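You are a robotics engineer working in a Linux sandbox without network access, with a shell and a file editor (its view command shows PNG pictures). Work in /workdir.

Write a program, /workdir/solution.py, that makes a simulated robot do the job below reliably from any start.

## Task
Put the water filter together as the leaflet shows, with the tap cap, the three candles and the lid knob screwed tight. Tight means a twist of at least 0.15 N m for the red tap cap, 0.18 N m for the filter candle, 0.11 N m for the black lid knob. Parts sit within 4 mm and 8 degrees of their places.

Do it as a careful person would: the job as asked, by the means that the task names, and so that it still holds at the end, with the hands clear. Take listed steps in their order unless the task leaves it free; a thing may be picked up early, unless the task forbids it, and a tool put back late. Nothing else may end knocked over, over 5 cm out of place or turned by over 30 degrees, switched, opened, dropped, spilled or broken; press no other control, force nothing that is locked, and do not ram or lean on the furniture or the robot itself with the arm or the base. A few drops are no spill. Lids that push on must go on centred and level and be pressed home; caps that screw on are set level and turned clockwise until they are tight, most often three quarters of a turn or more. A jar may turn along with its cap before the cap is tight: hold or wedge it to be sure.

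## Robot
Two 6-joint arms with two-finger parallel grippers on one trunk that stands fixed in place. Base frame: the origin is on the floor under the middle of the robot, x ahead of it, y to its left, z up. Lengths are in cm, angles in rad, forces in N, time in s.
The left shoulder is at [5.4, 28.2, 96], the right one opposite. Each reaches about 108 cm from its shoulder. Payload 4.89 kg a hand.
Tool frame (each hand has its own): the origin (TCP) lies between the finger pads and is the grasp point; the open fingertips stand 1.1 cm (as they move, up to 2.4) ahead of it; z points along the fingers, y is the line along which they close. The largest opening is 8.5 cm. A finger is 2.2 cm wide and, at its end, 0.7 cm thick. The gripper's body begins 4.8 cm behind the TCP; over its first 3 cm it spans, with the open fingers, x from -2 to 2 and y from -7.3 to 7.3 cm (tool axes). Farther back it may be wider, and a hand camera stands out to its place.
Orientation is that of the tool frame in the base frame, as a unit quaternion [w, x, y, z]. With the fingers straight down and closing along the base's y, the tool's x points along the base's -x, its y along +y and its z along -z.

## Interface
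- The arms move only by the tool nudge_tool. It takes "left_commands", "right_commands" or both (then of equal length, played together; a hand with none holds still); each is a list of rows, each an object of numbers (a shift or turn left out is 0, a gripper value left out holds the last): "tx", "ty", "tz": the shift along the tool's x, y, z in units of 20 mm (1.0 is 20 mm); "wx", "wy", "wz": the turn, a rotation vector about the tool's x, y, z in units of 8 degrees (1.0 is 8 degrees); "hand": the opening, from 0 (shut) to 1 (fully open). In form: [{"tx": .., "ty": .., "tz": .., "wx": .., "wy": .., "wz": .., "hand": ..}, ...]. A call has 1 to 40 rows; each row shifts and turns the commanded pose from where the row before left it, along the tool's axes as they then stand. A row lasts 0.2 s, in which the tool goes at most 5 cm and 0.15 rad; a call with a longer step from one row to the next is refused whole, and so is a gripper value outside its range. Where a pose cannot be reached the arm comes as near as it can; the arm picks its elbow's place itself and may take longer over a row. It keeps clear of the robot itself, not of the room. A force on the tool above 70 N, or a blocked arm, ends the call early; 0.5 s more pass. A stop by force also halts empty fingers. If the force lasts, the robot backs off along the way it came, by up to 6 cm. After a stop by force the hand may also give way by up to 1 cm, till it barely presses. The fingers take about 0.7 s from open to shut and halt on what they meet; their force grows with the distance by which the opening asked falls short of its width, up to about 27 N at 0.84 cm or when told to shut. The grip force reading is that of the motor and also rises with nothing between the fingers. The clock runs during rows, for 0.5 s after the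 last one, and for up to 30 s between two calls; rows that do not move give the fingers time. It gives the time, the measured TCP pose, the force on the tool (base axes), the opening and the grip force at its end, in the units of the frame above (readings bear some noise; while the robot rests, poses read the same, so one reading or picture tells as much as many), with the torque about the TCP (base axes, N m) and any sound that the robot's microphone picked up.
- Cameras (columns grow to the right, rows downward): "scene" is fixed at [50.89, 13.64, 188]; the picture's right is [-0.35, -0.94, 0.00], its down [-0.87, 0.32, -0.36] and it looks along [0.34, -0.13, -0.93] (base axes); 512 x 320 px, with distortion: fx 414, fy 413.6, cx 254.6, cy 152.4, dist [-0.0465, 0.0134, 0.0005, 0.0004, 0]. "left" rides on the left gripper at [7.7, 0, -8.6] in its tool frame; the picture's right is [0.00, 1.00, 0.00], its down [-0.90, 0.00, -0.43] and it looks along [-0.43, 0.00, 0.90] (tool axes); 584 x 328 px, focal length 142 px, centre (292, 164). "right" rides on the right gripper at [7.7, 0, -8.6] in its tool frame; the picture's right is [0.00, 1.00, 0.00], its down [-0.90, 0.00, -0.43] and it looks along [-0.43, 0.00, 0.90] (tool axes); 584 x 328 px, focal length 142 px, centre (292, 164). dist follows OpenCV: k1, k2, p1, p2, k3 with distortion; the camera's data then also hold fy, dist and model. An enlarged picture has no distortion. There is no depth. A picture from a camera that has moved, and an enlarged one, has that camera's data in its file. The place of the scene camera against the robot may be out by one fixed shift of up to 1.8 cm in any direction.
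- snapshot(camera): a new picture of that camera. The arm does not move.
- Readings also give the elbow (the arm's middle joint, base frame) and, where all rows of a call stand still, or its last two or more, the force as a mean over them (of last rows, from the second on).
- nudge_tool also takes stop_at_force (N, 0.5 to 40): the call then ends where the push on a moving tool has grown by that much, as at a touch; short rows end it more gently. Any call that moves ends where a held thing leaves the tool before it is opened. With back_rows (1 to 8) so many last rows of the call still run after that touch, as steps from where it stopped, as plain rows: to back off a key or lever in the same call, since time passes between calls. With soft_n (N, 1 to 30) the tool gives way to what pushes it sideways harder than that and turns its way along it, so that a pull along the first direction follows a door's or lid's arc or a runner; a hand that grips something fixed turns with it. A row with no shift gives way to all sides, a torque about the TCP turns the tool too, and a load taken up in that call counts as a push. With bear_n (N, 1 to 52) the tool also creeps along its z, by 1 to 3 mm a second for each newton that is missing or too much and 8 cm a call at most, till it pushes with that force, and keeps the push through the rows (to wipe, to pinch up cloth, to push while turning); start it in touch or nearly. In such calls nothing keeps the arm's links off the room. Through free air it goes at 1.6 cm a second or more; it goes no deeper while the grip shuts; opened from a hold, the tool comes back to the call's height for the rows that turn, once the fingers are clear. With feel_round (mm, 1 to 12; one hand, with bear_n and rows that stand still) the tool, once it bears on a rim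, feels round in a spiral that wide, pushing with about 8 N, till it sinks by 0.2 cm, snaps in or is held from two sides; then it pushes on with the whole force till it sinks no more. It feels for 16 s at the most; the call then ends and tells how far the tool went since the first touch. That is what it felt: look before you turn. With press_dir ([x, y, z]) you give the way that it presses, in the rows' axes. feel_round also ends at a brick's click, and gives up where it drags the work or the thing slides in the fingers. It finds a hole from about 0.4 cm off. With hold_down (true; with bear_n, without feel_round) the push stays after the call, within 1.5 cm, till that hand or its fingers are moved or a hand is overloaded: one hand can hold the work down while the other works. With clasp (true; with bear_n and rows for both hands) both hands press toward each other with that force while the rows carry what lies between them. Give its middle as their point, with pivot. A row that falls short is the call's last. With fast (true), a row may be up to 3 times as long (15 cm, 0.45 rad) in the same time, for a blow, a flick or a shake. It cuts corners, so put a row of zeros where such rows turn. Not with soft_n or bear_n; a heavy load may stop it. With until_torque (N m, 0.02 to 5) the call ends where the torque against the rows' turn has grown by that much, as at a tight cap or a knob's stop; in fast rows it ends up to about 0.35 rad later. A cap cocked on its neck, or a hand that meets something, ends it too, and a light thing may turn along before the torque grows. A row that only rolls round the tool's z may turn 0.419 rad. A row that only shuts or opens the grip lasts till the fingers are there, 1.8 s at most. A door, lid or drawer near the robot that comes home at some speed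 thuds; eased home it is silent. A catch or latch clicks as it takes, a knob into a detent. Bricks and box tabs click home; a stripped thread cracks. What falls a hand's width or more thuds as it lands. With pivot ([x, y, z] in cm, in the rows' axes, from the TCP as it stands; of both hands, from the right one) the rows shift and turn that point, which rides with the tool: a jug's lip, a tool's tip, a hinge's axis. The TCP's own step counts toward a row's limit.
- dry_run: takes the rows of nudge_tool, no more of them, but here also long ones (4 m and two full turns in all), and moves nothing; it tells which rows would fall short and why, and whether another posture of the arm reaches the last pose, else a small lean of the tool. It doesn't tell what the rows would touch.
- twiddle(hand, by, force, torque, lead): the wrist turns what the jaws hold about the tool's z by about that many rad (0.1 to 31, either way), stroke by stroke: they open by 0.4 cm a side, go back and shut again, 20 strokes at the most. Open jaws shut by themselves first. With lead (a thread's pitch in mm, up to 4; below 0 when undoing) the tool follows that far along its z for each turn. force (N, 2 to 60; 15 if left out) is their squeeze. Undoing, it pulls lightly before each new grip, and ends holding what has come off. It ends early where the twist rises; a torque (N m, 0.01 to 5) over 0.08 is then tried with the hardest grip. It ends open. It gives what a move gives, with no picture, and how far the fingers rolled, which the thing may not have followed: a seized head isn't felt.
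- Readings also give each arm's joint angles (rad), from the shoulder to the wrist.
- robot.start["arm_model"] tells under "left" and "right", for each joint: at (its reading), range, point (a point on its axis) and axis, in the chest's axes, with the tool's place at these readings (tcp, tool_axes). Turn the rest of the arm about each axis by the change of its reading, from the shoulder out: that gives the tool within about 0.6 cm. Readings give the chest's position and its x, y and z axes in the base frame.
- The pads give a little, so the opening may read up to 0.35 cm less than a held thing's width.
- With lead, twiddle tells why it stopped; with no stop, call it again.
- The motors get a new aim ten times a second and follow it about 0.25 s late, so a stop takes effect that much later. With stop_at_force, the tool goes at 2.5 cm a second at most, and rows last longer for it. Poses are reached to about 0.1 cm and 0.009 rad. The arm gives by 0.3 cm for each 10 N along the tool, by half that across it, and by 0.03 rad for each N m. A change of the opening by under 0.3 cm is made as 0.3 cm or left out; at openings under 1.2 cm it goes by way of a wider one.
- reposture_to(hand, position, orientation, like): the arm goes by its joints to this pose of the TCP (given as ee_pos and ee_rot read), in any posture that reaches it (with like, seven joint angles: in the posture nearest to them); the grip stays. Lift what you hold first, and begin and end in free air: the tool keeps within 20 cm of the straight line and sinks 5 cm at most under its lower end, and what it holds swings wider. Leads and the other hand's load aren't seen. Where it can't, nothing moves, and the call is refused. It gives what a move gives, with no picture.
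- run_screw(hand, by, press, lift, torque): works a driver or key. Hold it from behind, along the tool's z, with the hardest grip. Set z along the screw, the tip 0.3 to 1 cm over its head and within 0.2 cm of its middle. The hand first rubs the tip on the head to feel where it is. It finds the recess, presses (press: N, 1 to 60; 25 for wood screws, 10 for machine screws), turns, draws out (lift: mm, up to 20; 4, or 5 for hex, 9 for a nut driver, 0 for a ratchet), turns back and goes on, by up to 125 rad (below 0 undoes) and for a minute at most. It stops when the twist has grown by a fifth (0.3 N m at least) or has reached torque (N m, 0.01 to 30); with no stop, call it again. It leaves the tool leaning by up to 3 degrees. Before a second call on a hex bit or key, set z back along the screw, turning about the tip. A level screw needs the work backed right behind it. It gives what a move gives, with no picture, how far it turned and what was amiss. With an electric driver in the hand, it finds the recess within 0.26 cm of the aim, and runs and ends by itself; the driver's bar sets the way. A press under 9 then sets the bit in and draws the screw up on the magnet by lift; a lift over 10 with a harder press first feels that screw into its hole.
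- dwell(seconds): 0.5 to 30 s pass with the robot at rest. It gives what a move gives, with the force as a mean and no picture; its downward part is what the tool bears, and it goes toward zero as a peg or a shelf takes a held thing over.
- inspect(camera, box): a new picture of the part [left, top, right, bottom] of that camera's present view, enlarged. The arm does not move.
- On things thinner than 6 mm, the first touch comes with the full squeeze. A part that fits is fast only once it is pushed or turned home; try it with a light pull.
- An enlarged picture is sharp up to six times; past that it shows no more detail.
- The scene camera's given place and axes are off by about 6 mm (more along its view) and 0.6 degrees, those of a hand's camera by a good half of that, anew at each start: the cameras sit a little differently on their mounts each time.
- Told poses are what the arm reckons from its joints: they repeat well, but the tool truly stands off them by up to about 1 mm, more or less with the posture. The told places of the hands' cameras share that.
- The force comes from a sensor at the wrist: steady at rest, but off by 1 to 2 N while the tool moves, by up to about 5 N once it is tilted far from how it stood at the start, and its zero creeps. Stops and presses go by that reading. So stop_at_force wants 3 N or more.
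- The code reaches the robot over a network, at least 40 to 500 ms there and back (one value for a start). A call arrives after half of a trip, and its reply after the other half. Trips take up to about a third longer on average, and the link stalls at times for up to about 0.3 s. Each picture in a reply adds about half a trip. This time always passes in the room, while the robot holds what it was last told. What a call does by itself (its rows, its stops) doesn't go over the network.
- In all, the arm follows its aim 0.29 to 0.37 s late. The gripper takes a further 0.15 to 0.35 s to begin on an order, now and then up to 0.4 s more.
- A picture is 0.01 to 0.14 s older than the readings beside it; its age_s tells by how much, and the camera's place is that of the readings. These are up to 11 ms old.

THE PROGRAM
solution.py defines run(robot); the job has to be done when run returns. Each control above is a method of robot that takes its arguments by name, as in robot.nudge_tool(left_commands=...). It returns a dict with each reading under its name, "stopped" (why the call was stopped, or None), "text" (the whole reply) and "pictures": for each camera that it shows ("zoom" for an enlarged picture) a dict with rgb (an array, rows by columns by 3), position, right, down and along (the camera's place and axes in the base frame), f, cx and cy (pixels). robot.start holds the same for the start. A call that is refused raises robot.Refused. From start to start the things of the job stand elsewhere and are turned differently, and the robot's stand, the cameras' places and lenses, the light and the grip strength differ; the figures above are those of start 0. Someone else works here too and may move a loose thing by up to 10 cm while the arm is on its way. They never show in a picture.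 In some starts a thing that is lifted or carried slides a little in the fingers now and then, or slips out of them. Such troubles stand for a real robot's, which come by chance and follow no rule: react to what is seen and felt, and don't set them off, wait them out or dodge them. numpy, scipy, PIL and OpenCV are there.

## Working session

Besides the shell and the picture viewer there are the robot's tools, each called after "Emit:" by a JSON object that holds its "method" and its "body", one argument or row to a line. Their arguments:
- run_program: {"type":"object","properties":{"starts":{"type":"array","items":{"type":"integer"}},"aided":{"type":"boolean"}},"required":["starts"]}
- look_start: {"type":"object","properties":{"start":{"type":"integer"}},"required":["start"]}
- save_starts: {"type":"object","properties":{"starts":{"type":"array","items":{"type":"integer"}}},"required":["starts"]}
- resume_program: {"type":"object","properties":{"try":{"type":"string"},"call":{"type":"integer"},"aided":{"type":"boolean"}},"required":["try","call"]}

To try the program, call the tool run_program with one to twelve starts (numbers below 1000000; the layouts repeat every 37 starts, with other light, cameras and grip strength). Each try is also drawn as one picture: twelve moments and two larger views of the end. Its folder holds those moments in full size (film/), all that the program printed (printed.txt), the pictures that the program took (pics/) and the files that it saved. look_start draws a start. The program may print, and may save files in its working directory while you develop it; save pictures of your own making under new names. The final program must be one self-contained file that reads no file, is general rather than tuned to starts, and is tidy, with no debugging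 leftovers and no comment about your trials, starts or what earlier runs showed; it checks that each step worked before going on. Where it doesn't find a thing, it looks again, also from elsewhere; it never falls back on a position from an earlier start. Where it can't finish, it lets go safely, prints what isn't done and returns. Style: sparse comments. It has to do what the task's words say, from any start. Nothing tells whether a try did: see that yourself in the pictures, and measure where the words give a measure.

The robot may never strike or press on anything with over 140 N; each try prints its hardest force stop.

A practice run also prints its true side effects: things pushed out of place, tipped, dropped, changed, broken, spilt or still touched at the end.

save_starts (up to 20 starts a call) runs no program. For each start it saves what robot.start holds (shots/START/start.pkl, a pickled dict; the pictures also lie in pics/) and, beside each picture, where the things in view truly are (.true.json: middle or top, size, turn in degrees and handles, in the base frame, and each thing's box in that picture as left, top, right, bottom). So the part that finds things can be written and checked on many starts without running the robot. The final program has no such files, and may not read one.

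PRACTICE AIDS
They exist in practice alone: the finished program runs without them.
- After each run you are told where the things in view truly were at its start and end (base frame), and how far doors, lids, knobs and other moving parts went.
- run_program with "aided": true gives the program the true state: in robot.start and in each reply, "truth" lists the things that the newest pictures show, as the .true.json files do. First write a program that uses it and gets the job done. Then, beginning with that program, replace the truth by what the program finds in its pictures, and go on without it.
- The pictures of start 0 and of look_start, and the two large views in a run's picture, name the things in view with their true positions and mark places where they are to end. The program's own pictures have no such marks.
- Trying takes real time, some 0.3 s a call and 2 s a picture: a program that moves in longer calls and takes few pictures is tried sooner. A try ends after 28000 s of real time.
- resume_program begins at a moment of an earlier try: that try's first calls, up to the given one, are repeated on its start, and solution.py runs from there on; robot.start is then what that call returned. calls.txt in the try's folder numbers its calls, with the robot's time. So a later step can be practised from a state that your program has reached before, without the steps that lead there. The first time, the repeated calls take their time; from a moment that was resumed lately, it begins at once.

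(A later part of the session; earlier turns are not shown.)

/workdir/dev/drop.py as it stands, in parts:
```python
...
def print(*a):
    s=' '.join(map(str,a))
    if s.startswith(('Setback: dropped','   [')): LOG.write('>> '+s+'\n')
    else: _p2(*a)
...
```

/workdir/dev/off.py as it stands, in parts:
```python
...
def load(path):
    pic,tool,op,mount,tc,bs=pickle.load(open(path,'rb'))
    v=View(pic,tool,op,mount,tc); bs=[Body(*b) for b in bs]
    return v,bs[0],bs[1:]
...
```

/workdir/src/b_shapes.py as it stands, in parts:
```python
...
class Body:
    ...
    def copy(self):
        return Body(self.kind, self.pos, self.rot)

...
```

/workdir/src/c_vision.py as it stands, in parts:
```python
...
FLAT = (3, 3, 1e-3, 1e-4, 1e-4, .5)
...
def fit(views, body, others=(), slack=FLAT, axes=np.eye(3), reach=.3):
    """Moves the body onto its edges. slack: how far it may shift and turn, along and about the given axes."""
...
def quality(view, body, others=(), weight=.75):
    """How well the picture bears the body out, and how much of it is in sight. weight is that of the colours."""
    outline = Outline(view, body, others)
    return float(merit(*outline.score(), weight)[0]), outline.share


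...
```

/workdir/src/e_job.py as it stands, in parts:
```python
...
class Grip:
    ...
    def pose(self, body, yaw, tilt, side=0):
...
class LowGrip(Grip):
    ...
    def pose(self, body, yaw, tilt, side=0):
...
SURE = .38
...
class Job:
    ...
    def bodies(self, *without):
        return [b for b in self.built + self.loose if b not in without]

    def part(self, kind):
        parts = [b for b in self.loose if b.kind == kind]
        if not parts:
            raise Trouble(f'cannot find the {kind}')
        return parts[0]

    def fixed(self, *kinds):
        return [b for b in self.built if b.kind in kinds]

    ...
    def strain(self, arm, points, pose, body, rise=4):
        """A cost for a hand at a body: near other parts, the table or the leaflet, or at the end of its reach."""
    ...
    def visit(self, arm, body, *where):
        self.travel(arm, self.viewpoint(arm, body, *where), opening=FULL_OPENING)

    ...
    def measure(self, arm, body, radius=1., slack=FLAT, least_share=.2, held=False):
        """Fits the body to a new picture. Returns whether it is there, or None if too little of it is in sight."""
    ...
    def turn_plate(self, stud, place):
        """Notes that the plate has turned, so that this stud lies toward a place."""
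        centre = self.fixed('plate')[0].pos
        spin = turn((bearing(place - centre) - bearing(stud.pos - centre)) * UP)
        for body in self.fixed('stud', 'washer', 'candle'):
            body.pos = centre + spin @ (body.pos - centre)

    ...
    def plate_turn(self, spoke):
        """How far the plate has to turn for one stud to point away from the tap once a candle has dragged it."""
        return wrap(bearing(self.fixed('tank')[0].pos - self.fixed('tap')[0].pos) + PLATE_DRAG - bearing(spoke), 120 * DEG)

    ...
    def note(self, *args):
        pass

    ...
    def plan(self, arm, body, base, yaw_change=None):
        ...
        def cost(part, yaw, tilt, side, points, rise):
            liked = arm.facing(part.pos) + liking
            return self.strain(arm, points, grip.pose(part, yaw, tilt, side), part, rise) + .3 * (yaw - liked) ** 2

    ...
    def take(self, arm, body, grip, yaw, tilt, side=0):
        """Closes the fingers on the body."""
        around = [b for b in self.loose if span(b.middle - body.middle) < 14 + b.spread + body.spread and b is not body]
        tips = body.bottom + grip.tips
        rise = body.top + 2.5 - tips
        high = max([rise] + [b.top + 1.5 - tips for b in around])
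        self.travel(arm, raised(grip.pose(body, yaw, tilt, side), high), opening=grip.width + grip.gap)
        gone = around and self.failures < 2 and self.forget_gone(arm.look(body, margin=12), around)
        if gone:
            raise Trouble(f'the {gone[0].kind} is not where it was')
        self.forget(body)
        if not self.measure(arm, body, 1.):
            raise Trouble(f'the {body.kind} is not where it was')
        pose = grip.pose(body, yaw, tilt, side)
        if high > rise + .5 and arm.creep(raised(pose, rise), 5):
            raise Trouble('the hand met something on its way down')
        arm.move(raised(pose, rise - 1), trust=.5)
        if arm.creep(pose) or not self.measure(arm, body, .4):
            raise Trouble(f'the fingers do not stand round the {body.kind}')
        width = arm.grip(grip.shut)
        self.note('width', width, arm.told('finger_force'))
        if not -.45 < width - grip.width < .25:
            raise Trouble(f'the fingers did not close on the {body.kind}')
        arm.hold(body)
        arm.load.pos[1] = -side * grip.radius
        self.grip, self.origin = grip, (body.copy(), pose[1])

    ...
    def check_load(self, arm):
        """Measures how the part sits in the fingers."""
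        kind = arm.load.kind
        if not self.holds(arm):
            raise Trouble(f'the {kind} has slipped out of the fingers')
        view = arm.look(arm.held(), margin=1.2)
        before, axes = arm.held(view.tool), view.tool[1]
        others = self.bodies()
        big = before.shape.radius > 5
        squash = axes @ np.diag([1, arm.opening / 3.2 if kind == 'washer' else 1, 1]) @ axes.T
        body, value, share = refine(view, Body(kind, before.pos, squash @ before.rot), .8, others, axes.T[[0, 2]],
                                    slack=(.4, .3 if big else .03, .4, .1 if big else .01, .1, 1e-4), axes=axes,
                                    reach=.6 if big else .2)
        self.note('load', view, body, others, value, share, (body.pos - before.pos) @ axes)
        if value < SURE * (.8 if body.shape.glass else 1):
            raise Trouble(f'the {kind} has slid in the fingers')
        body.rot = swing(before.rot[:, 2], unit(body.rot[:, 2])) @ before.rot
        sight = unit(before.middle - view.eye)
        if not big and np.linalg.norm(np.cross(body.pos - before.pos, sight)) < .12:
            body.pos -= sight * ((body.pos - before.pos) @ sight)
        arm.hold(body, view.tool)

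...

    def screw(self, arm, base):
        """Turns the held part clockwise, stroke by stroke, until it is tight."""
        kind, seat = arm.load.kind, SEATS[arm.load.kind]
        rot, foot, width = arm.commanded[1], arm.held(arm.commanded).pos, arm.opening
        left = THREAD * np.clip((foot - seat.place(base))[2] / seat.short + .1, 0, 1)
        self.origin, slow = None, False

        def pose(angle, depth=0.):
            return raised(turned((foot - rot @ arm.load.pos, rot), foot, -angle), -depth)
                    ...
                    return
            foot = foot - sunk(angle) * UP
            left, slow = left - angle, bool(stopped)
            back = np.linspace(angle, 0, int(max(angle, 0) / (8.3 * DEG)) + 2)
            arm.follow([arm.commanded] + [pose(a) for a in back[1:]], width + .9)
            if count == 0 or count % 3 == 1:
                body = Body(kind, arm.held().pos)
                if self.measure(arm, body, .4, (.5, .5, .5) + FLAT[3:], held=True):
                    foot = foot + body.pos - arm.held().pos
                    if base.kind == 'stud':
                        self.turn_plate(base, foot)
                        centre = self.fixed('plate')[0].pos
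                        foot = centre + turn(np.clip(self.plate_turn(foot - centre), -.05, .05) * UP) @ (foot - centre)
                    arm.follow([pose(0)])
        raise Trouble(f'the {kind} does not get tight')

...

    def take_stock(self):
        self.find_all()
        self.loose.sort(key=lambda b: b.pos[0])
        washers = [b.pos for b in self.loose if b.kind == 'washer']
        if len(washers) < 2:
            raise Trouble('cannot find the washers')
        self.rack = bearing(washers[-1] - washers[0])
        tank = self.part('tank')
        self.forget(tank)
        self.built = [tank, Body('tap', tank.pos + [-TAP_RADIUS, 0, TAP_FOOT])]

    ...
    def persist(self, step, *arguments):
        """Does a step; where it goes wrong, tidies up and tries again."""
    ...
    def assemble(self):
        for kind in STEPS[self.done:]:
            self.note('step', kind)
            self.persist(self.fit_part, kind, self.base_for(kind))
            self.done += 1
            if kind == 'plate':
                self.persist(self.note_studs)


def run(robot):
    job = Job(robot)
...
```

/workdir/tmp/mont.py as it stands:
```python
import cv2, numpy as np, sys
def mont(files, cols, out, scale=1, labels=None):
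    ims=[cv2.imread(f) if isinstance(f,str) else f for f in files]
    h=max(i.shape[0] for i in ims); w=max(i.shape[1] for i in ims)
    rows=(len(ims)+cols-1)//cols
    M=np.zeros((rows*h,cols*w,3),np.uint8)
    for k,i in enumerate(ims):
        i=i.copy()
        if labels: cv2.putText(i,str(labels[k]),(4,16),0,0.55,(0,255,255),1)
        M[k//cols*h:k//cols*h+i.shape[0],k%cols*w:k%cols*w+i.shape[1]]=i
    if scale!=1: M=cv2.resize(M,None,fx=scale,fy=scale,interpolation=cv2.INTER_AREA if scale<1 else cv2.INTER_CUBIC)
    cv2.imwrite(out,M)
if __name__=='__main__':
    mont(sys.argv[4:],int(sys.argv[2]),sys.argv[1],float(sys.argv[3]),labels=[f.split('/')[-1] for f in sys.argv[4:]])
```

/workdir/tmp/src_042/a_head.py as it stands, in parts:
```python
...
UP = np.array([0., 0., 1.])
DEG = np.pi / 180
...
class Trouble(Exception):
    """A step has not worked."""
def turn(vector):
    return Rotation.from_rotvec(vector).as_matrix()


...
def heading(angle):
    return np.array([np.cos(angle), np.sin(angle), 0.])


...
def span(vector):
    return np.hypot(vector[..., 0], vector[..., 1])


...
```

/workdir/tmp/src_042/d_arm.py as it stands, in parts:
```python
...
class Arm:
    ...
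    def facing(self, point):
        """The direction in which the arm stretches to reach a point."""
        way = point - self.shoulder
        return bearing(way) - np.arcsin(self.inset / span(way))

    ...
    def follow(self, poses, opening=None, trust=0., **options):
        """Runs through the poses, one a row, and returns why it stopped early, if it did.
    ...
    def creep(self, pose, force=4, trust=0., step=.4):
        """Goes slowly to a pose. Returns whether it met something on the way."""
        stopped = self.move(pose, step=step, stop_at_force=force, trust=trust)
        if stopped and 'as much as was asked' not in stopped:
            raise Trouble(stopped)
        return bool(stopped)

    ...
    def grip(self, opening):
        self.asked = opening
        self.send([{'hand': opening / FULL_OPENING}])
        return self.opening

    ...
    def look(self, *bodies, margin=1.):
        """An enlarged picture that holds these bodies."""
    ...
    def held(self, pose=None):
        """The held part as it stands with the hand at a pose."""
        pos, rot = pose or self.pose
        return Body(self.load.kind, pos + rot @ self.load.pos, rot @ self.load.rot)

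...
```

Emit:
{"method": "run_program", "body": {
  "starts": [0,3,6,7,8,12,13,14,16,17],
  "aided": true
}}

```text
start 0: the program ran to its end; ended at 1292 s after 580 calls; force stops 0; side effects: none; picture: runs/043_start0/film.png
truly, at the start (base frame, cm): steel lower tank middle [85.5, -2.3, 80.2], turned -93.0 degrees; orange valve pin middle [68.8, -12.5, 75.7], turned -77.0 degrees; mineral cartridge middle [70.5, -31.2, 77.4], turned -113.0 degrees; candle plate middle [93.1, 17.5, 75.6], turned -85.0 degrees; black washer middle [105.7, 37.7, 75.5], turned -69.0 degrees; black washer middle [99.6, 35.4, 75.5], turned -69.0 degrees; black washer middle [93.5, 33.1, 75.5], turned -69.0 degrees; yellow sealing ring middle [73.3, 41.2, 74.4], turned -98.0 degrees; clear upper tank middle [75.5, -43.8, 79.0], turned -91.0 degrees; blue sieve middle [95.6, -20.2, 74.9], turned -90.0 degrees; steel lid middle [70.0, 17.1, 76.1], turned -87.0 degrees; red tap cap middle [66.9, -21.1, 75.5], turned -102.0 degrees; filter candle middle [73.8, -15.4, 77.6], turned -83.0 degrees; filter candle middle [82.9, -22.4, 77.6], turned -122.0 degrees; filter candle middle [75.5, -23.9, 77.6], turned -96.0 degrees; black lid knob middle [80.1, -32.7, 75.2], turned -90.0 degrees
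truly, at the end (base frame, cm): steel lower tank middle [85.4, -2.3, 80.2], turned -93.0 degrees; orange valve pin middle [76.0, -1.9, 80.3], turned -58.0 degrees; mineral cartridge middle [88.0, -2.4, 80.8], turned -73.0 degrees; candle plate middle [87.8, -2.4, 87.3], turned -89.0 degrees; black washer middle [85.8, -5.9, 87.2], turned 177.0 degrees; black washer middle [91.7, -2.4, 87.2], turned -89.0 degrees; black washer middle [85.7, 1.0, 87.2], turned -59.0 degrees; yellow sealing ring middle [87.7, -2.4, 87.4], turned 161.0 degrees; clear upper tank middle [87.7, -2.3, 92.9], turned -122.0 degrees; blue sieve middle [91.1, -11.3, 81.7], turned -139.0 degrees; steel lid middle [70.0, 17.1, 76.1], turned -87.0 degrees; red tap cap middle [76.0, -1.9, 81.7], turned -118.0 degrees; filter candle middle [91.8, -2.4, 91.8], turned -115.0 degrees; filter candle middle [85.8, -5.9, 91.8], turned -159.0 degrees; filter candle middle [85.7, 1.0, 91.8], turned -128.0 degrees; black lid knob middle [80.1, -32.7, 75.2], turned -90.0 degrees
DROP cap at [75.4  -3.06 83.81]
DROP washer at [93.   24.87 80.98]
Setback: the fingers do not stand round the washer.
Setback: the fingers do not stand round the washer.
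Setback: the fingers do not stand round the washer.
DROP sieve at [90.61 -8.89 99.66]
Setback: cannot find the sieve.
Setback: cannot find the sieve.
Setback: cannot find the sieve.
Setback: cannot find the sieve.
Stopped: cannot find the sieve. Not done: sieve, lid, knob.
real 1290 cpu 157

start 3: the program ran to its end; ended at 685 s after 334 calls; force stops 0; side effects: none; picture: runs/043_start3/film.png
truly, at the start (base frame, cm): steel lower tank middle [82.1, -3.1, 80.2], turned -94.0 degrees; orange valve pin middle [72.3, -14.8, 75.7], turned -70.0 degrees; mineral cartridge middle [71.7, -26.9, 77.4], turned -105.0 degrees; candle plate middle [89.9, 18.6, 75.6], turned -85.0 degrees; black washer middle [109.6, 34.5, 75.5], turned -82.0 degrees; black washer middle [103.1, 33.5, 75.5], turned -82.0 degrees; black washer middle [96.7, 32.6, 75.5], turned -82.0 degrees; yellow sealing ring middle [74.6, 39.7, 74.4], turned -81.0 degrees; clear upper tank middle [83.0, -48.2, 79.0], turned -78.0 degrees; blue sieve middle [91.9, -21.6, 74.9], turned -92.0 degrees; steel lid middle [69.7, 17.9, 76.1], turned -90.0 degrees; red tap cap middle [62.7, -10.4, 75.5], turned -95.0 degrees; filter candle middle [80.0, -16.4, 77.6], turned -74.0 degrees; filter candle middle [80.2, -24.1, 77.6], turned -76.0 degrees; filter candle middle [83.7, -33.5, 77.6], turned -107.0 degrees; black lid knob middle [94.2, -35.2, 75.2], turned -80.0 degrees
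truly, at the end (base frame, cm): steel lower tank middle [82.0, -3.2, 80.2], turned -94.0 degrees; orange valve pin middle [72.6, -2.6, 80.3], turned -54.0 degrees; mineral cartridge middle [84.6, -3.3, 80.8], turned -88.0 degrees; candle plate middle [84.6, -3.3, 87.3], turned -91.0 degrees; black washer middle [82.6, -6.7, 87.2], turned 167.0 degrees; black washer middle [88.6, -3.3, 87.2], turned -91.0 degrees; black washer middle [95.8, 29.2, 74.6], turned -84.0 degrees; yellow sealing ring middle [74.6, 39.7, 74.4], turned -81.0 degrees; clear upper tank middle [83.0, -48.2, 79.0], turned -78.0 degrees; blue sieve middle [91.9, -21.6, 74.9], turned -92.0 degrees; steel lid middle [69.7, 17.9, 76.1], turned -90.0 degrees; red tap cap middle [72.6, -2.6, 81.8], turned -34.0 degrees; filter candle middle [80.0, -16.4, 77.6], turned -74.0 degrees; filter candle middle [80.2, -24.1, 77.6], turned -76.0 degrees; filter candle middle [83.7, -33.5, 77.6], turned -107.0 degrees; black lid knob middle [94.2, -35.2, 75.2], turned -80.0 degrees
DROP cap at [71.52 -3.32 83.76]
DROP washer at [94.88 24.64 80.75]
Setback: the fingers do not stand round the washer.
Setback: the fingers do not stand round the washer.
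Setback: the fingers do not stand round the washer.
Setback: the fingers do not stand round the washer.
Setback: the fingers do not stand round the washer.
Stopped: the fingers do not stand round the washer. Not done: washer, candle, candle, candle, ring, upper tank, sieve, lid, knob.
real 776 cpu 132

start 6: the program ran to its end; ended at 1167 s after 609 calls; force stops 0; side effects: none; picture: runs/043_start6/film.png
truly, at the start (base frame, cm): steel lower tank middle [82.4, -3.2, 80.2], turned -88.0 degrees; orange valve pin middle [74.5, -18.1, 75.7], turned -119.0 degrees; mineral cartridge middle [65.0, -27.4, 77.4], turned -92.0 degrees; candle plate middle [91.1, 17.5, 75.6], turned -95.0 degrees; black washer middle [97.3, 32.4, 75.5], turned -88.0 degrees; black washer middle [90.8, 32.2, 75.5], turned -88.0 degrees; black washer middle [84.3, 31.9, 75.5], turned -88.0 degrees; yellow sealing ring middle [70.8, 38.7, 74.4], turned -85.0 degrees; clear upper tank middle [70.6, -44.2, 79.0], turned -71.0 degrees; blue sieve middle [96.7, -23.6, 74.9], turned -88.0 degrees; steel lid middle [70.9, 15.5, 76.1], turned -87.0 degrees; red tap cap middle [62.5, -13.3, 75.5], turned -80.0 degrees; filter candle middle [82.6, -15.0, 77.6], turned -93.0 degrees; filter candle middle [74.8, -25.3, 77.6], turned -93.0 degrees; filter candle middle [81.5, -30.7, 77.6], turned -80.0 degrees; black lid knob middle [94.3, -39.0, 75.2], turned -62.0 degrees
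truly, at the end (base frame, cm): 
DROP cap at [72.89 -3.48 85.85]
DROP washer at [87.31 13.51 86.9 ]
DROP washer at [83.53  2.79 90.73]
DROP candle at [ 81.75 -22.5   82.88]
DROP candle at [83.08 -9.88 91.26]
DROP sieve at [88.53 -9.52 99.65]
Setback: cannot find the sieve.
Setback: cannot find the sieve.
Setback: cannot find the sieve.
Setback: cannot find the sieve.
Stopped: cannot find the sieve. Not done: sieve, lid, knob.
real 1228 cpu 181

start 7: the program ran to its end; ended at 1320 s after 634 calls; force stops 0; side effects: none; picture: runs/043_start7/film.png
truly, at the start (base frame, cm): steel lower tank middle [85.3, -3.0, 80.2], turned -96.0 degrees; orange valve pin middle [71.7, -14.5, 75.7], turned -98.0 degrees; mineral cartridge middle [65.2, -26.4, 77.4], turned -124.0 degrees; candle plate middle [94.6, 17.8, 75.6], turned -98.0 degrees; black washer middle [107.7, 32.2, 75.5], turned -105.0 degrees; black washer middle [101.4, 33.9, 75.5], turned -105.0 degrees; black washer middle [95.1, 35.5, 75.5], turned -105.0 degrees; yellow sealing ring middle [74.5, 38.6, 74.4], turned -109.0 degrees; clear upper tank middle [81.4, -48.5, 79.0], turned -98.0 degrees; blue sieve middle [96.5, -24.3, 74.9], turned -92.0 degrees; steel lid middle [69.6, 17.6, 76.1], turned -89.0 degrees; red tap cap middle [70.8, -5.9, 75.5], turned -90.0 degrees; filter candle middle [77.6, -15.9, 77.6], turned -88.0 degrees; filter candle middle [73.5, -25.2, 77.6], turned -82.0 degrees; filter candle middle [82.1, -32.4, 77.6], turned -88.0 degrees; black lid knob middle [87.9, -36.0, 75.2], turned -67.0 degrees
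truly, at the end (base frame, cm): steel lower tank middle [85.2, -3.0, 80.2], turned -95.0 degrees; orange valve pin middle [75.8, -2.2, 80.3], turned -87.0 degrees; mineral cartridge middle [87.7, -3.2, 80.8], turned -109.0 degrees; candle plate middle [87.6, -3.3, 87.3], turned -92.0 degrees; black washer middle [85.5, -6.7, 87.2], turned 176.0 degrees; black washer middle [85.7, 0.2, 87.2], turned -28.0 degrees; black washer middle [91.6, -3.4, 87.2], turned -91.0 degrees; yellow sealing ring middle [87.5, -3.3, 87.4], turned 152.0 degrees; clear upper tank middle [87.6, -3.4, 92.9], turned -117.0 degrees; blue sieve middle [87.6, -3.4, 97.4], turned -67.0 degrees; steel lid middle [87.6, -3.4, 99.7], turned -94.0 degrees; red tap cap middle [75.8, -2.2, 81.7], turned -156.0 degrees; filter candle middle [91.6, -3.4, 91.8], turned -141.0 degrees; filter candle middle [85.7, 0.2, 91.8], turned -107.0 degrees; filter candle middle [85.5, -6.7, 91.8], turned -33.0 degrees; black lid knob middle [87.6, -3.4, 102.1], turned -67.0 degrees
DROP plate at [92.06 10.3  88.15]
DROP washer at [92.79 11.49 87.74]
DROP candle at [ 77.22 -20.85  82.78]
DROP candle at [ 83.73 -18.94  85.74]
DROP lid at [73.23 13.44 87.61]
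DROP knob at [ 87.89 -27.53  86.14]
Setback: stopped in row 13 (right hand): the held thing left the tool; the commanded pose is now the measured one.
Setback: the knob is not where it was.
The filter is put together.
real 1429 cpu 220

start 8: the program ran to its end; ended at 303 s after 139 calls; force stops 0; side effects: none; picture: runs/043_start8/film.png
truly, at the start (base frame, cm): steel lower tank middle [86.2, -3.3, 80.2], turned -88.0 degrees; orange valve pin middle [71.0, 0.1, 75.7], turned -70.0 degrees; mineral cartridge middle [68.1, -24.0, 77.4], turned -89.0 degrees; candle plate middle [100.0, 17.1, 75.6], turned -64.0 degrees; black washer middle [99.9, 33.8, 75.5], turned -90.0 degrees; black washer middle [93.4, 33.7, 75.5], turned -90.0 degrees; black washer middle [86.9, 33.7, 75.5], turned -90.0 degrees; yellow sealing ring middle [73.8, 38.3, 74.4], turned -94.0 degrees; clear upper tank middle [77.2, -42.4, 79.0], turned -84.0 degrees; blue sieve middle [93.6, -22.2, 74.9], turned -96.0 degrees; steel lid middle [78.2, 15.6, 76.1], turned -100.0 degrees; red tap cap middle [69.8, -16.2, 75.5], turned -118.0 degrees; filter candle middle [68.3, -4.7, 77.6], turned -102.0 degrees; filter candle middle [80.3, -17.7, 77.6], turned -85.0 degrees; filter candle middle [72.3, -30.3, 77.6], turned -94.0 degrees; black lid knob middle [90.7, -36.2, 75.2], turned -123.0 degrees
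truly, at the end (base frame, cm): steel lower tank middle [86.2, -3.3, 80.2], turned -88.0 degrees; orange valve pin middle [76.7, -3.7, 80.3], turned -75.0 degrees; mineral cartridge middle [68.1, -24.0, 77.4], turned -89.0 degrees; candle plate middle [100.0, 17.1, 75.6], turned -64.0 degrees; black washer middle [99.9, 33.8, 75.5], turned -90.0 degrees; black washer middle [93.4, 33.7, 75.5], turned -90.0 degrees; black washer middle [86.9, 33.7, 75.5], turned -90.0 degrees; yellow sealing ring middle [73.8, 38.3, 74.4], turned -94.0 degrees; clear upper tank middle [77.2, -42.4, 79.0], turned -84.0 degrees; blue sieve middle [93.6, -22.2, 74.9], turned -96.0 degrees; steel lid middle [78.2, 15.6, 76.1], turned -100.0 degrees; red tap cap middle [79.8, -13.4, 75.5], turned -1.0 degrees; filter candle middle [68.3, -4.7, 77.6], turned -102.0 degrees; filter candle middle [80.3, -17.7, 77.6], turned -85.0 degrees; filter candle middle [72.3, -30.3, 77.6], turned -94.0 degrees; black lid knob middle [90.7, -36.2, 75.2], turned -123.0 degrees
DROP cap at [75.99 -5.12 84.89]
Setback: the fingers do not stand round the cap.
Setback: the fingers do not stand round the cap.
Setback: the fingers do not stand round the cap.
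Setback: the fingers do not stand round the cap.
Stopped: the fingers do not stand round the cap. Not done: cap, cartridge, plate, washer, washer, washer, candle, candle, candle, ring, upper tank, sieve, lid, knob.
real 360 cpu 88

start 12: the program ran to its end; ended at 1326 s after 614 calls; force stops 0; side effects: none; picture: runs/043_start12/film.png
truly, at the start (base frame, cm): steel lower tank middle [83.2, -3.1, 80.2], turned -96.0 degrees; orange valve pin middle [66.3, 1.3, 75.7], turned -83.0 degrees; mineral cartridge middle [71.1, -27.5, 77.4], turned -106.0 degrees; candle plate middle [93.4, 19.0, 75.6], turned -82.0 degrees; black washer middle [100.0, 34.3, 75.5], turned -105.0 degrees; black washer middle [93.7, 36.0, 75.5], turned -105.0 degrees; black washer middle [87.4, 37.7, 75.5], turned -105.0 degrees; yellow sealing ring middle [73.6, 39.7, 74.4], turned -92.0 degrees; clear upper tank middle [69.8, -42.3, 79.0], turned -104.0 degrees; blue sieve middle [95.8, -23.6, 74.9], turned -98.0 degrees; steel lid middle [70.6, 15.8, 76.1], turned -90.0 degrees; red tap cap middle [68.7, -16.4, 75.5], turned -96.0 degrees; filter candle middle [77.3, -16.7, 77.6], turned -100.0 degrees; filter candle middle [78.0, -23.3, 77.6], turned -86.0 degrees; filter candle middle [82.5, -31.1, 77.6], turned -83.0 degrees; black lid knob middle [83.2, -40.7, 75.2], turned -104.0 degrees
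truly, at the end (base frame, cm): steel lower tank middle [83.2, -3.1, 80.2], turned -96.0 degrees; orange valve pin middle [73.8, -2.1, 80.3], turned -82.0 degrees; mineral cartridge middle [85.8, -3.4, 80.8], turned -50.0 degrees; candle plate middle [85.6, -3.5, 87.3], turned -92.0 degrees; black washer middle [83.7, 0.0, 87.2], turned -150.0 degrees; black washer middle [83.5, -6.9, 87.2], turned 176.0 degrees; yellow sealing ring middle [85.5, -3.5, 87.4], turned 167.0 degrees; clear upper tank middle [85.6, -3.6, 92.9], turned -104.0 degrees; blue sieve middle [85.5, -3.7, 97.4], turned -85.0 degrees; steel lid middle [85.5, -3.8, 99.7], turned -109.0 degrees; red tap cap middle [73.9, -2.1, 81.7], turned 108.0 degrees; filter candle middle [83.5, -6.9, 91.8], turned 115.0 degrees; filter candle middle [89.6, -3.6, 91.8], turned -112.0 degrees; filter candle middle [83.7, 0.0, 91.8], turned -100.0 degrees; black lid knob middle [85.5, -3.8, 102.1], turned -76.0 degrees
DROP cap at [72.33 -6.37 82.39]
DROP candle at [ 80.27 -13.48  87.88]
DROP candle at [ 74.59 -10.81  83.67]
Setback: the knob is not where it was.
DROP lid at [74.59 10.4  95.38]
DROP knob at [ 84.37 -23.04  93.68]
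The filter is put together.
real 1364 cpu 200

start 13: the program ran to its end; ended at 1163 s after 571 calls; force stops 0; side effects: none; picture: runs/043_start13/film.png
truly, at the start (base frame, cm): steel lower tank middle [82.2, -1.7, 80.2], turned -89.0 degrees; orange valve pin middle [63.1, -11.3, 75.7], turned -109.0 degrees; mineral cartridge middle [65.9, -28.6, 77.4], turned -95.0 degrees; candle plate middle [95.7, 17.7, 75.6], turned -94.0 degrees; black washer middle [104.1, 36.0, 75.5], turned -83.0 degrees; black washer middle [97.7, 35.2, 75.5], turned -83.0 degrees; black washer middle [91.2, 34.5, 75.5], turned -83.0 degrees; yellow sealing ring middle [70.9, 36.5, 74.4], turned -78.0 degrees; clear upper tank middle [76.3, -42.1, 79.0], turned -85.0 degrees; blue sieve middle [94.5, -24.0, 74.9], turned -87.0 degrees; steel lid middle [73.1, 17.1, 76.1], turned -86.0 degrees; red tap cap middle [72.0, -14.2, 75.5], turned -75.0 degrees; filter candle middle [77.5, -16.5, 77.6], turned -79.0 degrees; filter candle middle [73.9, -23.1, 77.6], turned -73.0 degrees; filter candle middle [82.2, -30.4, 77.6], turned -83.0 degrees; black lid knob middle [91.0, -40.0, 75.2], turned -96.0 degrees
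truly, at the end (base frame, cm): steel lower tank middle [82.1, -1.8, 80.2], turned -89.0 degrees; orange valve pin middle [72.8, -2.1, 80.3], turned -106.0 degrees; mineral cartridge middle [84.7, -1.7, 80.8], turned -77.0 degrees; candle plate middle [84.6, -1.8, 87.3], turned -85.0 degrees; black washer middle [82.3, 1.5, 87.2], turned -150.0 degrees; black washer middle [82.9, -5.4, 87.2], turned 167.0 degrees; black washer middle [88.6, -1.5, 87.2], turned -90.0 degrees; yellow sealing ring middle [79.4, 14.3, 76.6], turned -127.0 degrees; clear upper tank middle [76.3, -42.1, 79.0], turned -85.0 degrees; blue sieve middle [94.5, -24.0, 74.9], turned -87.0 degrees; steel lid middle [73.1, 17.1, 76.1], turned -86.0 degrees; red tap cap middle [72.7, -2.0, 81.8], turned -37.0 degrees; filter candle middle [88.6, -1.5, 91.8], turned -119.0 degrees; filter candle middle [82.3, 1.5, 91.8], turned -129.0 degrees; filter candle middle [82.9, -5.4, 91.8], turned 39.0 degrees; black lid knob middle [91.0, -40.0, 75.2], turned -96.0 degrees
DROP cap at [72.68 -2.18 83.97]
DROP candle at [ 82.58 -10.28  90.51]
DROP candle at [ 82.32 -21.52  82.56]
DROP candle at [82.92 -8.15 91.22]
DROP ring at [82.01 10.36 96.19]
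Setback: the fingers did not close on the ring.
Setback: the fingers did not close on the ring.
Setback: cannot find the ring.
Setback: cannot find the ring.
Stopped: cannot find the ring. Not done: ring, upper tank, sieve, lid, knob.
real 1199 cpu 214

start 14: the program ran to its end; ended at 1097 s after 494 calls; force stops 0; side effects: none; picture: runs/043_start14/film.png
truly, at the start (base frame, cm): steel lower tank middle [86.5, -1.7, 80.2], turned -89.0 degrees; orange valve pin middle [61.6, -4.4, 75.7], turned -79.0 degrees; mineral cartridge middle [66.9, -28.6, 77.4], turned -96.0 degrees; candle plate middle [94.0, 19.2, 75.6], turned -100.0 degrees; black washer middle [102.8, 35.3, 75.5], turned -85.0 degrees; black washer middle [96.3, 34.7, 75.5], turned -85.0 degrees; black washer middle [89.9, 34.1, 75.5], turned -85.0 degrees; yellow sealing ring middle [72.5, 38.1, 74.4], turned -76.0 degrees; clear upper tank middle [73.3, -47.0, 79.0], turned -120.0 degrees; blue sieve middle [91.5, -23.3, 74.9], turned -86.0 degrees; steel lid middle [74.3, 17.7, 76.1], turned -87.0 degrees; red tap cap middle [68.2, -5.1, 75.5], turned -109.0 degrees; filter candle middle [79.0, -14.2, 77.6], turned -122.0 degrees; filter candle middle [78.8, -22.4, 77.6], turned -118.0 degrees; filter candle middle [78.8, -31.0, 77.6], turned -85.0 degrees; black lid knob middle [95.6, -36.5, 75.2], turned -96.0 degrees
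truly, at the end (base frame, cm): steel lower tank middle [86.4, -1.8, 80.2], turned -88.0 degrees; orange valve pin middle [77.0, -2.1, 80.3], turned -83.0 degrees; mineral cartridge middle [89.0, -1.7, 80.8], turned 99.0 degrees; candle plate middle [89.0, -1.7, 87.3], turned -84.0 degrees; black washer middle [86.6, 1.5, 87.2], turned -139.0 degrees; black washer middle [87.4, -5.3, 87.2], turned -173.0 degrees; black washer middle [93.0, -1.3, 87.2], turned -89.0 degrees; yellow sealing ring middle [89.0, -1.8, 87.4], turned -164.0 degrees; clear upper tank middle [89.0, -1.8, 92.9], turned -108.0 degrees; blue sieve middle [89.0, -1.9, 97.4], turned -62.0 degrees; steel lid middle [89.0, -1.8, 99.7], turned -107.0 degrees; red tap cap middle [77.0, -2.1, 81.8], turned -168.0 degrees; filter candle middle [87.4, -5.4, 91.8], turned -154.0 degrees; filter candle middle [93.0, -1.3, 91.8], turned -145.0 degrees; filter candle middle [86.7, 1.5, 91.8], turned -101.0 degrees; black lid knob middle [89.0, -1.8, 102.1], turned 157.0 degrees
DROP cartridge at [ 80.7  -11.63  87.44]
DROP upper tank at [ 76.96 -36.15  82.69]
DROP knob at [ 94.43 -30.22  82.4 ]
The filter is put together.
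real 1124 cpu 98

start 16: the program ran to its end; ended at 1230 s after 641 calls; force stops 0; side effects: none; picture: runs/043_start16/film.png
truly, at the start (base frame, cm): steel lower tank middle [83.2, -2.9, 80.2], turned -86.0 degrees; orange valve pin middle [67.9, -1.6, 75.7], turned -71.0 degrees; mineral cartridge middle [73.5, -25.4, 77.4], turned -115.0 degrees; candle plate middle [100.8, 15.8, 75.6], turned -91.0 degrees; black washer middle [103.9, 29.3, 75.5], turned -118.0 degrees; black washer middle [98.1, 32.3, 75.5], turned -118.0 degrees; black washer middle [92.4, 35.3, 75.5], turned -118.0 degrees; yellow sealing ring middle [71.5, 36.4, 74.4], turned -89.0 degrees; clear upper tank middle [78.5, -41.9, 79.0], turned -87.0 degrees; blue sieve middle [93.3, -22.8, 74.9], turned -89.0 degrees; steel lid middle [74.9, 17.0, 76.1], turned -97.0 degrees; red tap cap middle [67.9, -18.3, 75.5], turned -113.0 degrees; filter candle middle [82.0, -16.8, 77.6], turned -86.0 degrees; filter candle middle [75.6, -17.9, 77.6], turned -102.0 degrees; filter candle middle [80.9, -26.8, 77.6], turned -100.0 degrees; black lid knob middle [92.4, -40.0, 75.2], turned -103.0 degrees
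truly, at the end (base frame, cm): steel lower tank middle [83.2, -3.0, 80.2], turned -86.0 degrees; orange valve pin middle [73.8, -3.6, 80.3], turned -75.0 degrees; mineral cartridge middle [85.7, -2.8, 80.8], turned -100.0 degrees; candle plate middle [85.6, -2.7, 87.3], turned -82.0 degrees; black washer middle [89.5, -2.1, 87.2], turned -84.0 degrees; black washer middle [83.1, 0.5, 87.2], turned -138.0 degrees; yellow sealing ring middle [85.5, -2.7, 87.4], turned 62.0 degrees; clear upper tank middle [85.6, -2.8, 92.9], turned -87.0 degrees; blue sieve middle [85.6, -2.8, 97.4], turned -77.0 degrees; steel lid middle [85.6, -2.8, 99.7], turned -119.0 degrees; red tap cap middle [73.8, -3.6, 81.7], turned -160.0 degrees; filter candle middle [83.1, 0.4, 91.8], turned -133.0 degrees; filter candle middle [84.1, -6.4, 91.8], turned -50.0 degrees; filter candle middle [89.6, -2.2, 91.8], turned -98.0 degrees; black lid knob middle [85.6, -2.8, 102.1], turned -104.0 degrees
DROP plate at [89.9   2.48 88.35]
DROP washer at [90.39  8.88 89.4 ]
DROP candle at [ 80.13 -12.83  88.8 ]
DROP candle at [ 80.69 -12.09  90.29]
DROP ring at [80.09 17.9  91.77]
DROP upper tank at [ 81.2  -27.21  87.89]
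DROP knob at [ 90.61 -30.72  84.92]
Setback: the knob is not where it was.
The filter is put together.
real 1285 cpu 197

start 17: the program ran to its end; ended at 1289 s after 648 calls; force stops 0; side effects: none; picture: runs/043_start17/film.png
truly, at the start (base frame, cm): steel lower tank middle [81.1, -1.7, 80.2], turned -88.0 degrees; orange valve pin middle [64.5, -8.6, 75.7], turned -59.0 degrees; mineral cartridge middle [68.9, -22.5, 77.4], turned -124.0 degrees; candle plate middle [92.0, 18.2, 75.6], turned -86.0 degrees; black washer middle [102.4, 39.0, 75.5], turned -65.0 degrees; black washer middle [96.5, 36.3, 75.5], turned -65.0 degrees; black washer middle [90.6, 33.6, 75.5], turned -65.0 degrees; yellow sealing ring middle [71.7, 40.8, 74.4], turned -74.0 degrees; clear upper tank middle [75.6, -45.7, 79.0], turned -65.0 degrees; blue sieve middle [93.0, -22.2, 74.9], turned -101.0 degrees; steel lid middle [69.4, 17.4, 76.1], turned -87.0 degrees; red tap cap middle [65.2, -15.5, 75.5], turned -126.0 degrees; filter candle middle [79.5, -15.3, 77.6], turned -110.0 degrees; filter candle middle [77.0, -22.7, 77.6], turned -69.0 degrees; filter candle middle [75.0, -30.5, 77.6], turned -104.0 degrees; black lid knob middle [100.5, -37.6, 75.2], turned -59.0 degrees
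truly, at the end (base frame, cm): steel lower tank middle [81.0, -1.8, 80.2], turned -88.0 degrees; orange valve pin middle [71.6, -2.2, 80.3], turned -54.0 degrees; mineral cartridge middle [83.7, -1.7, 80.8], turned -111.0 degrees; candle plate middle [83.6, -1.8, 87.3], turned -83.0 degrees; black washer middle [82.0, -5.4, 87.2], turned 166.0 degrees; black washer middle [81.2, 1.4, 87.2], turned -134.0 degrees; black washer middle [87.5, -1.4, 87.2], turned -90.0 degrees; yellow sealing ring middle [83.6, -1.7, 87.4], turned -121.0 degrees; clear upper tank middle [83.6, -1.8, 92.9], turned 65.0 degrees; blue sieve middle [83.6, -1.8, 97.4], turned -55.0 degrees; steel lid middle [83.7, -1.8, 99.7], turned -103.0 degrees; red tap cap middle [71.7, -2.2, 81.7], turned -165.0 degrees; filter candle middle [81.2, 1.4, 91.8], turned -166.0 degrees; filter candle middle [82.0, -5.5, 91.8], turned 149.0 degrees; filter candle middle [87.5, -1.3, 91.8], turned -102.0 degrees; black lid knob middle [83.7, -1.8, 102.1], turned 69.0 degrees
DROP plate at [89.53 12.12 88.08]
DROP washer at [92.74 24.74 82.22]
DROP candle at [ 78.17 -15.56  86.18]
DROP ring at [78.76 15.59 93.35]
DROP upper tank at [ 80.85 -16.52  95.31]
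Setback: the sieve is not where it was.
DROP sieve at [ 93.31 -18.51  88.23]
Setback: the sieve is not where it was.
DROP lid at [72.9  12.49 95.6 ]
DROP knob at [ 94.42 -24.34  89.28]
The filter is put together.
real 1300 cpu 174
```

```bash
cd /workdir; for s in 3 8 13; do echo "--- $s"; tac runs/043_start$s/log.txt | sed '/DROP/q' | tac | grep -E "EX |tip |plan (washer|ring)|width|Setback" | grep -v False.*truth | head -12 | cut -c1-150; done; echo --- 0; grep -A60 "DROP washer" runs/043_start0/log.txt | grep -E "EX |plan |width|Setback" | cut -c1-130;  echo --- 6; tac runs/043_start6/log.txt | sed '/DROP/q' | tac | grep -E "EX " | head -2 | cut -c1-130
```

```text
--- 3
>> Setback: dropped.
221 EX washer True [95.78 29.08 74.63] lean 14 truth [95.8, 29.2, 74.6] tilt 12
224 plan washer 4.72 [ 8. -1. 20.] 0
231 width 2.75 12.9
246 plan washer 7.92 [   8. -104.   35.] 0
253 width 2.75 11.4
268 plan washer 2.28 [-10. -60.   5.] 0
>> Setback: the fingers do not stand round the washer.
280 EX washer True [95.82 29.07 74.55] lean 12 truth [95.8, 29.2, 74.6] tilt 12
283 plan washer 2.12 [-10. -60.   5.] 0
>> Setback: the fingers do not stand round the washer.
295 EX washer True [95.82 29.08 74.6 ] lean 13 truth [95.8, 29.2, 74.6] tilt 12
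--- 8
>> Setback: dropped.
80 EX cap True [ 79.8  -13.39  75.53] lean 0 truth [79.8, -13.4, 75.5] tilt 0
>> Setback: the fingers do not stand round the cap.
97 EX cap True [ 79.81 -13.37  75.52] lean 0 truth [79.8, -13.4, 75.5] tilt 0
>> Setback: the fingers do not stand round the cap.
113 EX cap True [ 79.81 -13.41  75.53] lean 0 truth [79.8, -13.4, 75.5] tilt 0
>> Setback: the fingers do not stand round the cap.
129 EX cap True [ 79.81 -13.39  75.53] lean 0 truth [79.8, -13.4, 75.5] tilt 0
>> Setback: the fingers do not stand round the cap.
--- 13
>> Setback: dropped.
486 EX ring True [79.89 14.19 76.77] lean 17 truth [79.8, 14.2, 76.6] tilt 16
488 plan ring 6.63 [-81. -80.   0.] -1
495 width 0.00 25.6
>> Setback: the fingers did not close on the ring.
504 EX ring True [79.72 14.2  76.78] lean 17 truth [79.6, 14.2, 76.6] tilt 16
506 plan ring 6.32 [29. 90.  0.] 1
512 width 0.00 25.9
>> Setback: the fingers did not close on the ring.
>> Setback: cannot find the ring.
>> Setback: cannot find the ring.
--- 0
>> Setback: dropped.
224 EX washer True [91.57 28.5  74.54] lean 11 truth [91.8, 28.6, 74.5] tilt 11
227 plan washer 5.02 [21.  1. 20.] 0
234 width 2.83 11.9
249 plan washer 7.13 [ 21. -93.  25.] 0
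256 width 2.79 11.9
271 plan washer 1.81 [ -0. -59.   5.] 0
>> Setback: the fingers do not stand round the washer.
--- 6
496 EX sieve False [ 96.07 -24.45  74.89] lean 0 truth [96.7, -24.2, 74.9] tilt 180
526 EX sieve False [ 96.07 -24.48  74.89] lean 0 truth [96.7, -24.2, 74.9] tilt 180
```

```bash
cd /workdir && grep -E "plan cap|measure cap" runs/043_start8/log.txt | tail -4 | cut -c1-150; sed -n '/^268 plan/,/Setback/p' runs/043_start3/log.txt | cut -c1-120; sed -n '/^488 plan/,/Setback/p' runs/043_start13/log.txt | cut -c1-120; python3 tmp/mont.py tmp/m.png 3 0.75 runs/043_start3/v280_examine_washer.jpg $(ls runs/043_start3/v27*_measure_washer.jpg | tail -1) runs/043_start8/v080_examine_cap.jpg runs/043_start13/v486_examine_ring.jpg $(ls runs/043_start13/v49*_measure_ring.jpg | tail -1) runs/043_start6/v496_examine_sieve.jpg
```

```text
121 measure cap [ 79.81 -13.37  74.  ] lean 0.0 0.00 0.00 [0. 0. 0.]
131 plan cap 5.43 [91. 49. 15.] 0
133 measure cap [ 79.82 -13.38  74.  ] lean 0.0 0.87 0.44 [0.   0.01 0.  ]
137 measure cap [ 79.82 -13.38  74.  ] lean 0.0 0.00 0.00 [0. 0. 0.]
268 plan washer 2.28 [-10. -60.   5.] 0
270 measure washer [95.76 29.11 74.39] lean 13.7 0.83 1.00 [-0.01 -0.02 -0.  ]
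>> Setback: the fingers do not stand round the washer.
488 plan ring 6.63 [-81. -80.   0.] -1
490 around lid 0.68 0.85
491 measure ring [79.76 14.23 76.35] lean 16.6 0.90 0.75 [-0.02 -0.02 -0.  ]
494 measure ring [79.81 14.25 76.35] lean 16.6 0.86 0.72 [ 0.05  0.02 -0.  ]
495 width 0.00 25.6
>> Setback: the fingers did not close on the ring.
```

View /workdir/tmp/m.png

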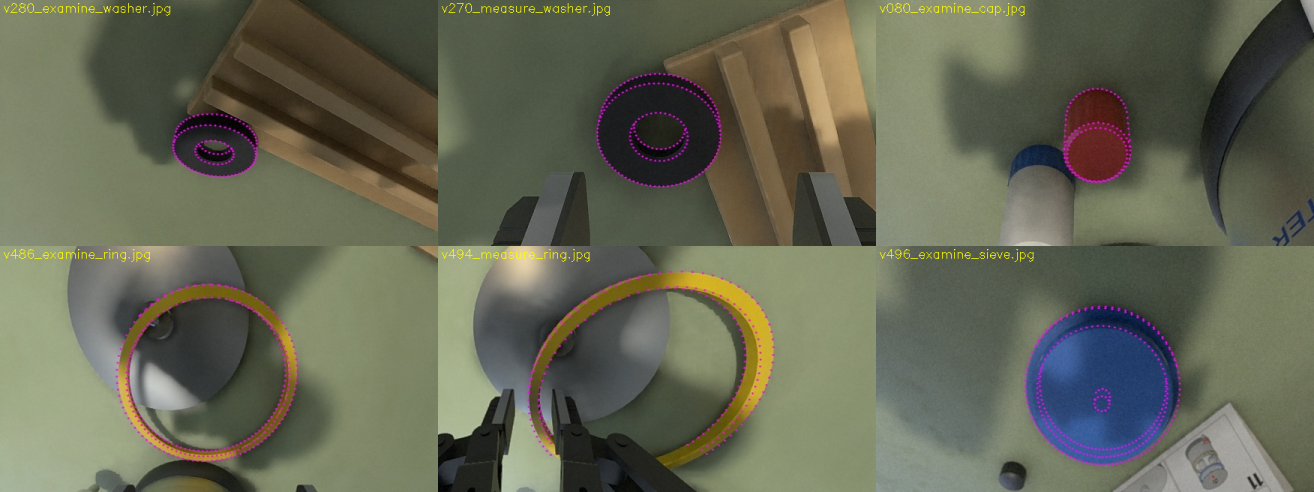

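```bash
cd /workdir && for s in 7 12 16; do grep -B4 "knob is not where" runs/043_start$s/log.txt | cut -c1-130; echo; done; python3 - <<'E'
s=open('src/e_job.py').read()
s=s.replace("""        if not self.measure(arm, body, 1.):
            raise Trouble(f'the {body.kind} is not where it was')""","""        if self.measure(arm, body, 1.) is False:
            raise Trouble(f'the {body.kind} is not where it was')""")
s=s.replace("if arm.creep(pose) or not self.measure(arm, body, .4):","if arm.creep(pose) or self.measure(arm, body, .4) is False:")
s=s.replace("""        if value < SURE * (.8 if body.shape.glass else 1):
            raise Trouble(f'the {kind} has slid in the fingers')""","""        if share < .2:
            return
        if value < SURE * (.8 if body.shape.glass else 1):
            raise Trouble(f'the {kind} has slid in the fingers')""")
s=s.replace("""            liked = arm.facing(part.pos) + liking
            return self.strain(arm, points, grip.pose(part, yaw, tilt, side), part, rise) + .3 * (yaw - liked) ** 2""","""            pose, liked = grip.pose(part, yaw, tilt, side), arm.facing(part.pos) + liking
            # a part that leans is propped under its high side, so the fingers close along the level
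            return self.strain(arm, points, pose, part, rise) + .3 * (yaw - liked) ** 2 + 40 * abs(pose[1][2, 1])""")
open('src/e_job.py','w').write(s)
E
```

```text
597 EX knob True [ 87.06 -20.96  75.25] lean 0 truth [87.0, -21.0, 75.2] tilt 0
599 measure lid [87.69 -3.41 97.56] lean 0.0 0.86 1.00 [ 0.   -0.02 -0.  ]
599 plan knob 2.27 [45. 67. 20.] 0
601 measure knob [ 88.23 -19.76  74.  ] lean 0.0 0.12 1.00 [1.17 1.2  0.  ]
>> Setback: the knob is not where it was.

== step 11 upper tank call 467 t 991
470 measure plate [85.61 -3.58 85.7 ] lean 0.0 0.82 0.56 [ 0.07  0.07 -0.  ]
470 plan upper tank 0.08 [-12. -13.   0.] -1
472 around knob 0.21 0.76
>> Setback: the knob is not where it was.

605 EX knob True [ 81.03 -27.09  75.25] lean 0 truth [81.0, -27.0, 75.2] tilt 0
607 measure lid [85.61 -2.8  97.56] lean 0.0 0.88 1.00 [0.02 0.02 0.  ]
607 plan knob 1.77 [ 1. 68. 15.] 0
609 measure knob [ 80.01 -26.56  74.  ] lean 0.0 0.03 1.00 [-1.02  0.53  0.  ]
>> Setback: the knob is not where it was.
```

```bash
cd /workdir && ls runs/041_start11 | grep -v -E "^v[0-9]"; ls runs/041_start11/film; python3 -c "
from PIL import Image
im=Image.open('runs/041_start11/film.png'); print(im.size)
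w,h=im.size; im.crop((0,int(h*.58),w,h)).save('tmp/m.png')"; python3 -c "
import json,glob
f=sorted(glob.glob('shots/*/pics/*scene*.true.json')+glob.glob('shots/*/*scene*.true.json'))[0]; d=json.load(open(f)); print(f, type(d), (list(d.keys()) if isinstance(d,dict) else d[:2]))"
```

```text
calls.txt
film
film.png
log.txt
pics
printed.txt
solution.py
00_0s.png
01_53s.png
02_102s.png
03_145s.png
04_211s.png
05_298s.png
06_467s.png
07_647s.png
08_807s.png
09_950s.png
10_1170s.png
11_1352s.png
(1280, 1000)
shots/0/pics/000_scene.true.json <class 'dict'> ['time_s', 'things']
```

View /workdir/tmp/m.png

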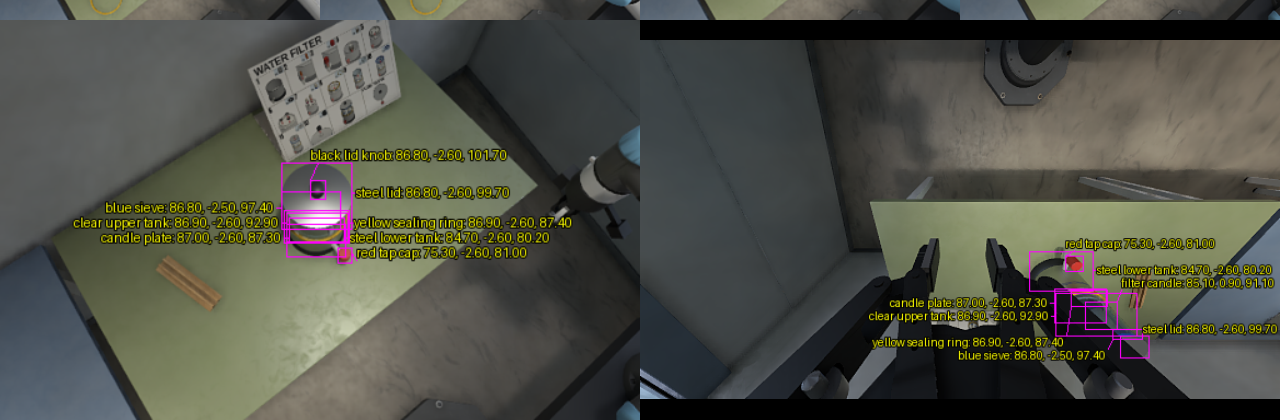

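```bash
cd /workdir && python3 - <<'E'
s=open('src/e_job.py').read()
old=s[s.index("                    foot = foot + body.pos - arm.held().pos\n"):s.index("                    arm.follow([pose(0)])")]
s=s.replace(old,"                    foot = self.steer(base, foot + body.pos - arm.held().pos)\n")
s=s.replace("""    def screw(self, arm, base):""",'''    def steer(self, base, foot):
        """Where to hold a part that stands at foot, so that the plate keeps its turn and the lid comes over the tank."""
        if base.kind == 'stud':
            self.turn_plate(base, foot)
            centre = self.fixed('plate')[0].pos
            return centre + turn(np.clip(self.plate_turn(foot - centre), -.05, .05) * UP) @ (foot - centre)
        if base.kind == 'lid':
            self.note('steer', self.fixed('tank')[0].pos - foot)
            return foot + np.clip(self.fixed('tank')[0].pos - foot, -.15, .15) * [1, 1, 0]
        return foot

    def screw(self, arm, base):''')
s=s.replace("""    def take_stock(self):""",'''    def note_axis(self):
        """Measures from two sides where the lower tank stands under the lid, as the play of the parts adds up."""
        tank, upper, lid = self.fixed('tank', 'upper tank', 'lid')
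        views = []
        for swivel in (-.8, .8):
            self.visit(self.right, upper, 34, swivel, 30 * DEG)
            views.append(self.right.look(tank, lid))
        low, high = (fit(views, b.copy(), self.bodies(b), (3, 3, .3) + FLAT[3:], reach=.7) for b in (tank, lid))
        self.note('axis', views[0], low, self.bodies(tank), low.pos - high.pos, *[quality(v, b, self.bodies(o), .3) for v in views for b, o in ((low, tank), (high, lid))])
        self.note('examine2', views[1], high, self.bodies(lid))
        if span(low.pos - high.pos) < .7:
            tank.pos[:2] = (lid.pos + low.pos - high.pos)[:2]

    def take_stock(self):''')
s=s.replace("""                self.persist(self.note_studs)
""","""                self.persist(self.note_studs)
            elif kind == 'lid':
                self.persist(self.note_axis)
""")
open('src/e_job.py','w').write(s)
open('dev/axis.py','w').write('''
def true_offsets(job):
    t={x['name']:x for x in job.robot.truth}
    k=t['steel lower tank']; a=np.array(k['centre'])+2.5*heading((k['turn']+90)*DEG) if 'turn' in k else None
    return str(k) if a is None else ' '.join('%s %s'%(n.split()[-1],(a-t[n]['centre'])[:2]) for n in ('candle plate','blue sieve','steel lid') if n in t)
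_na=Job.note_axis
def _n(self):
    _na(self)
    try: print('AXIS est',(self.fixed('tank')[0].pos-self.fixed('lid')[0].pos)[:2],'true',true_offsets(self))
    except Exception as e: print('AXIS',repr(e))
Job.note_axis=_n
''')
E
python3 -c "
import json; d=json.load(open('shots/0/pics/000_scene.true.json')); print([t for t in d['things'] if 'lower' in t['name']])"
```

```text
[{'name': 'steel lower tank', 'centre': [85.5, -2.3, 80.2], 'size': [16.0, 21.0, 12.5], 'yaw': -93.0, 'tilt': 0, 'foot_top_z': [74.0, 86.5], 'box': [241, 127, 299, 209]}]
```

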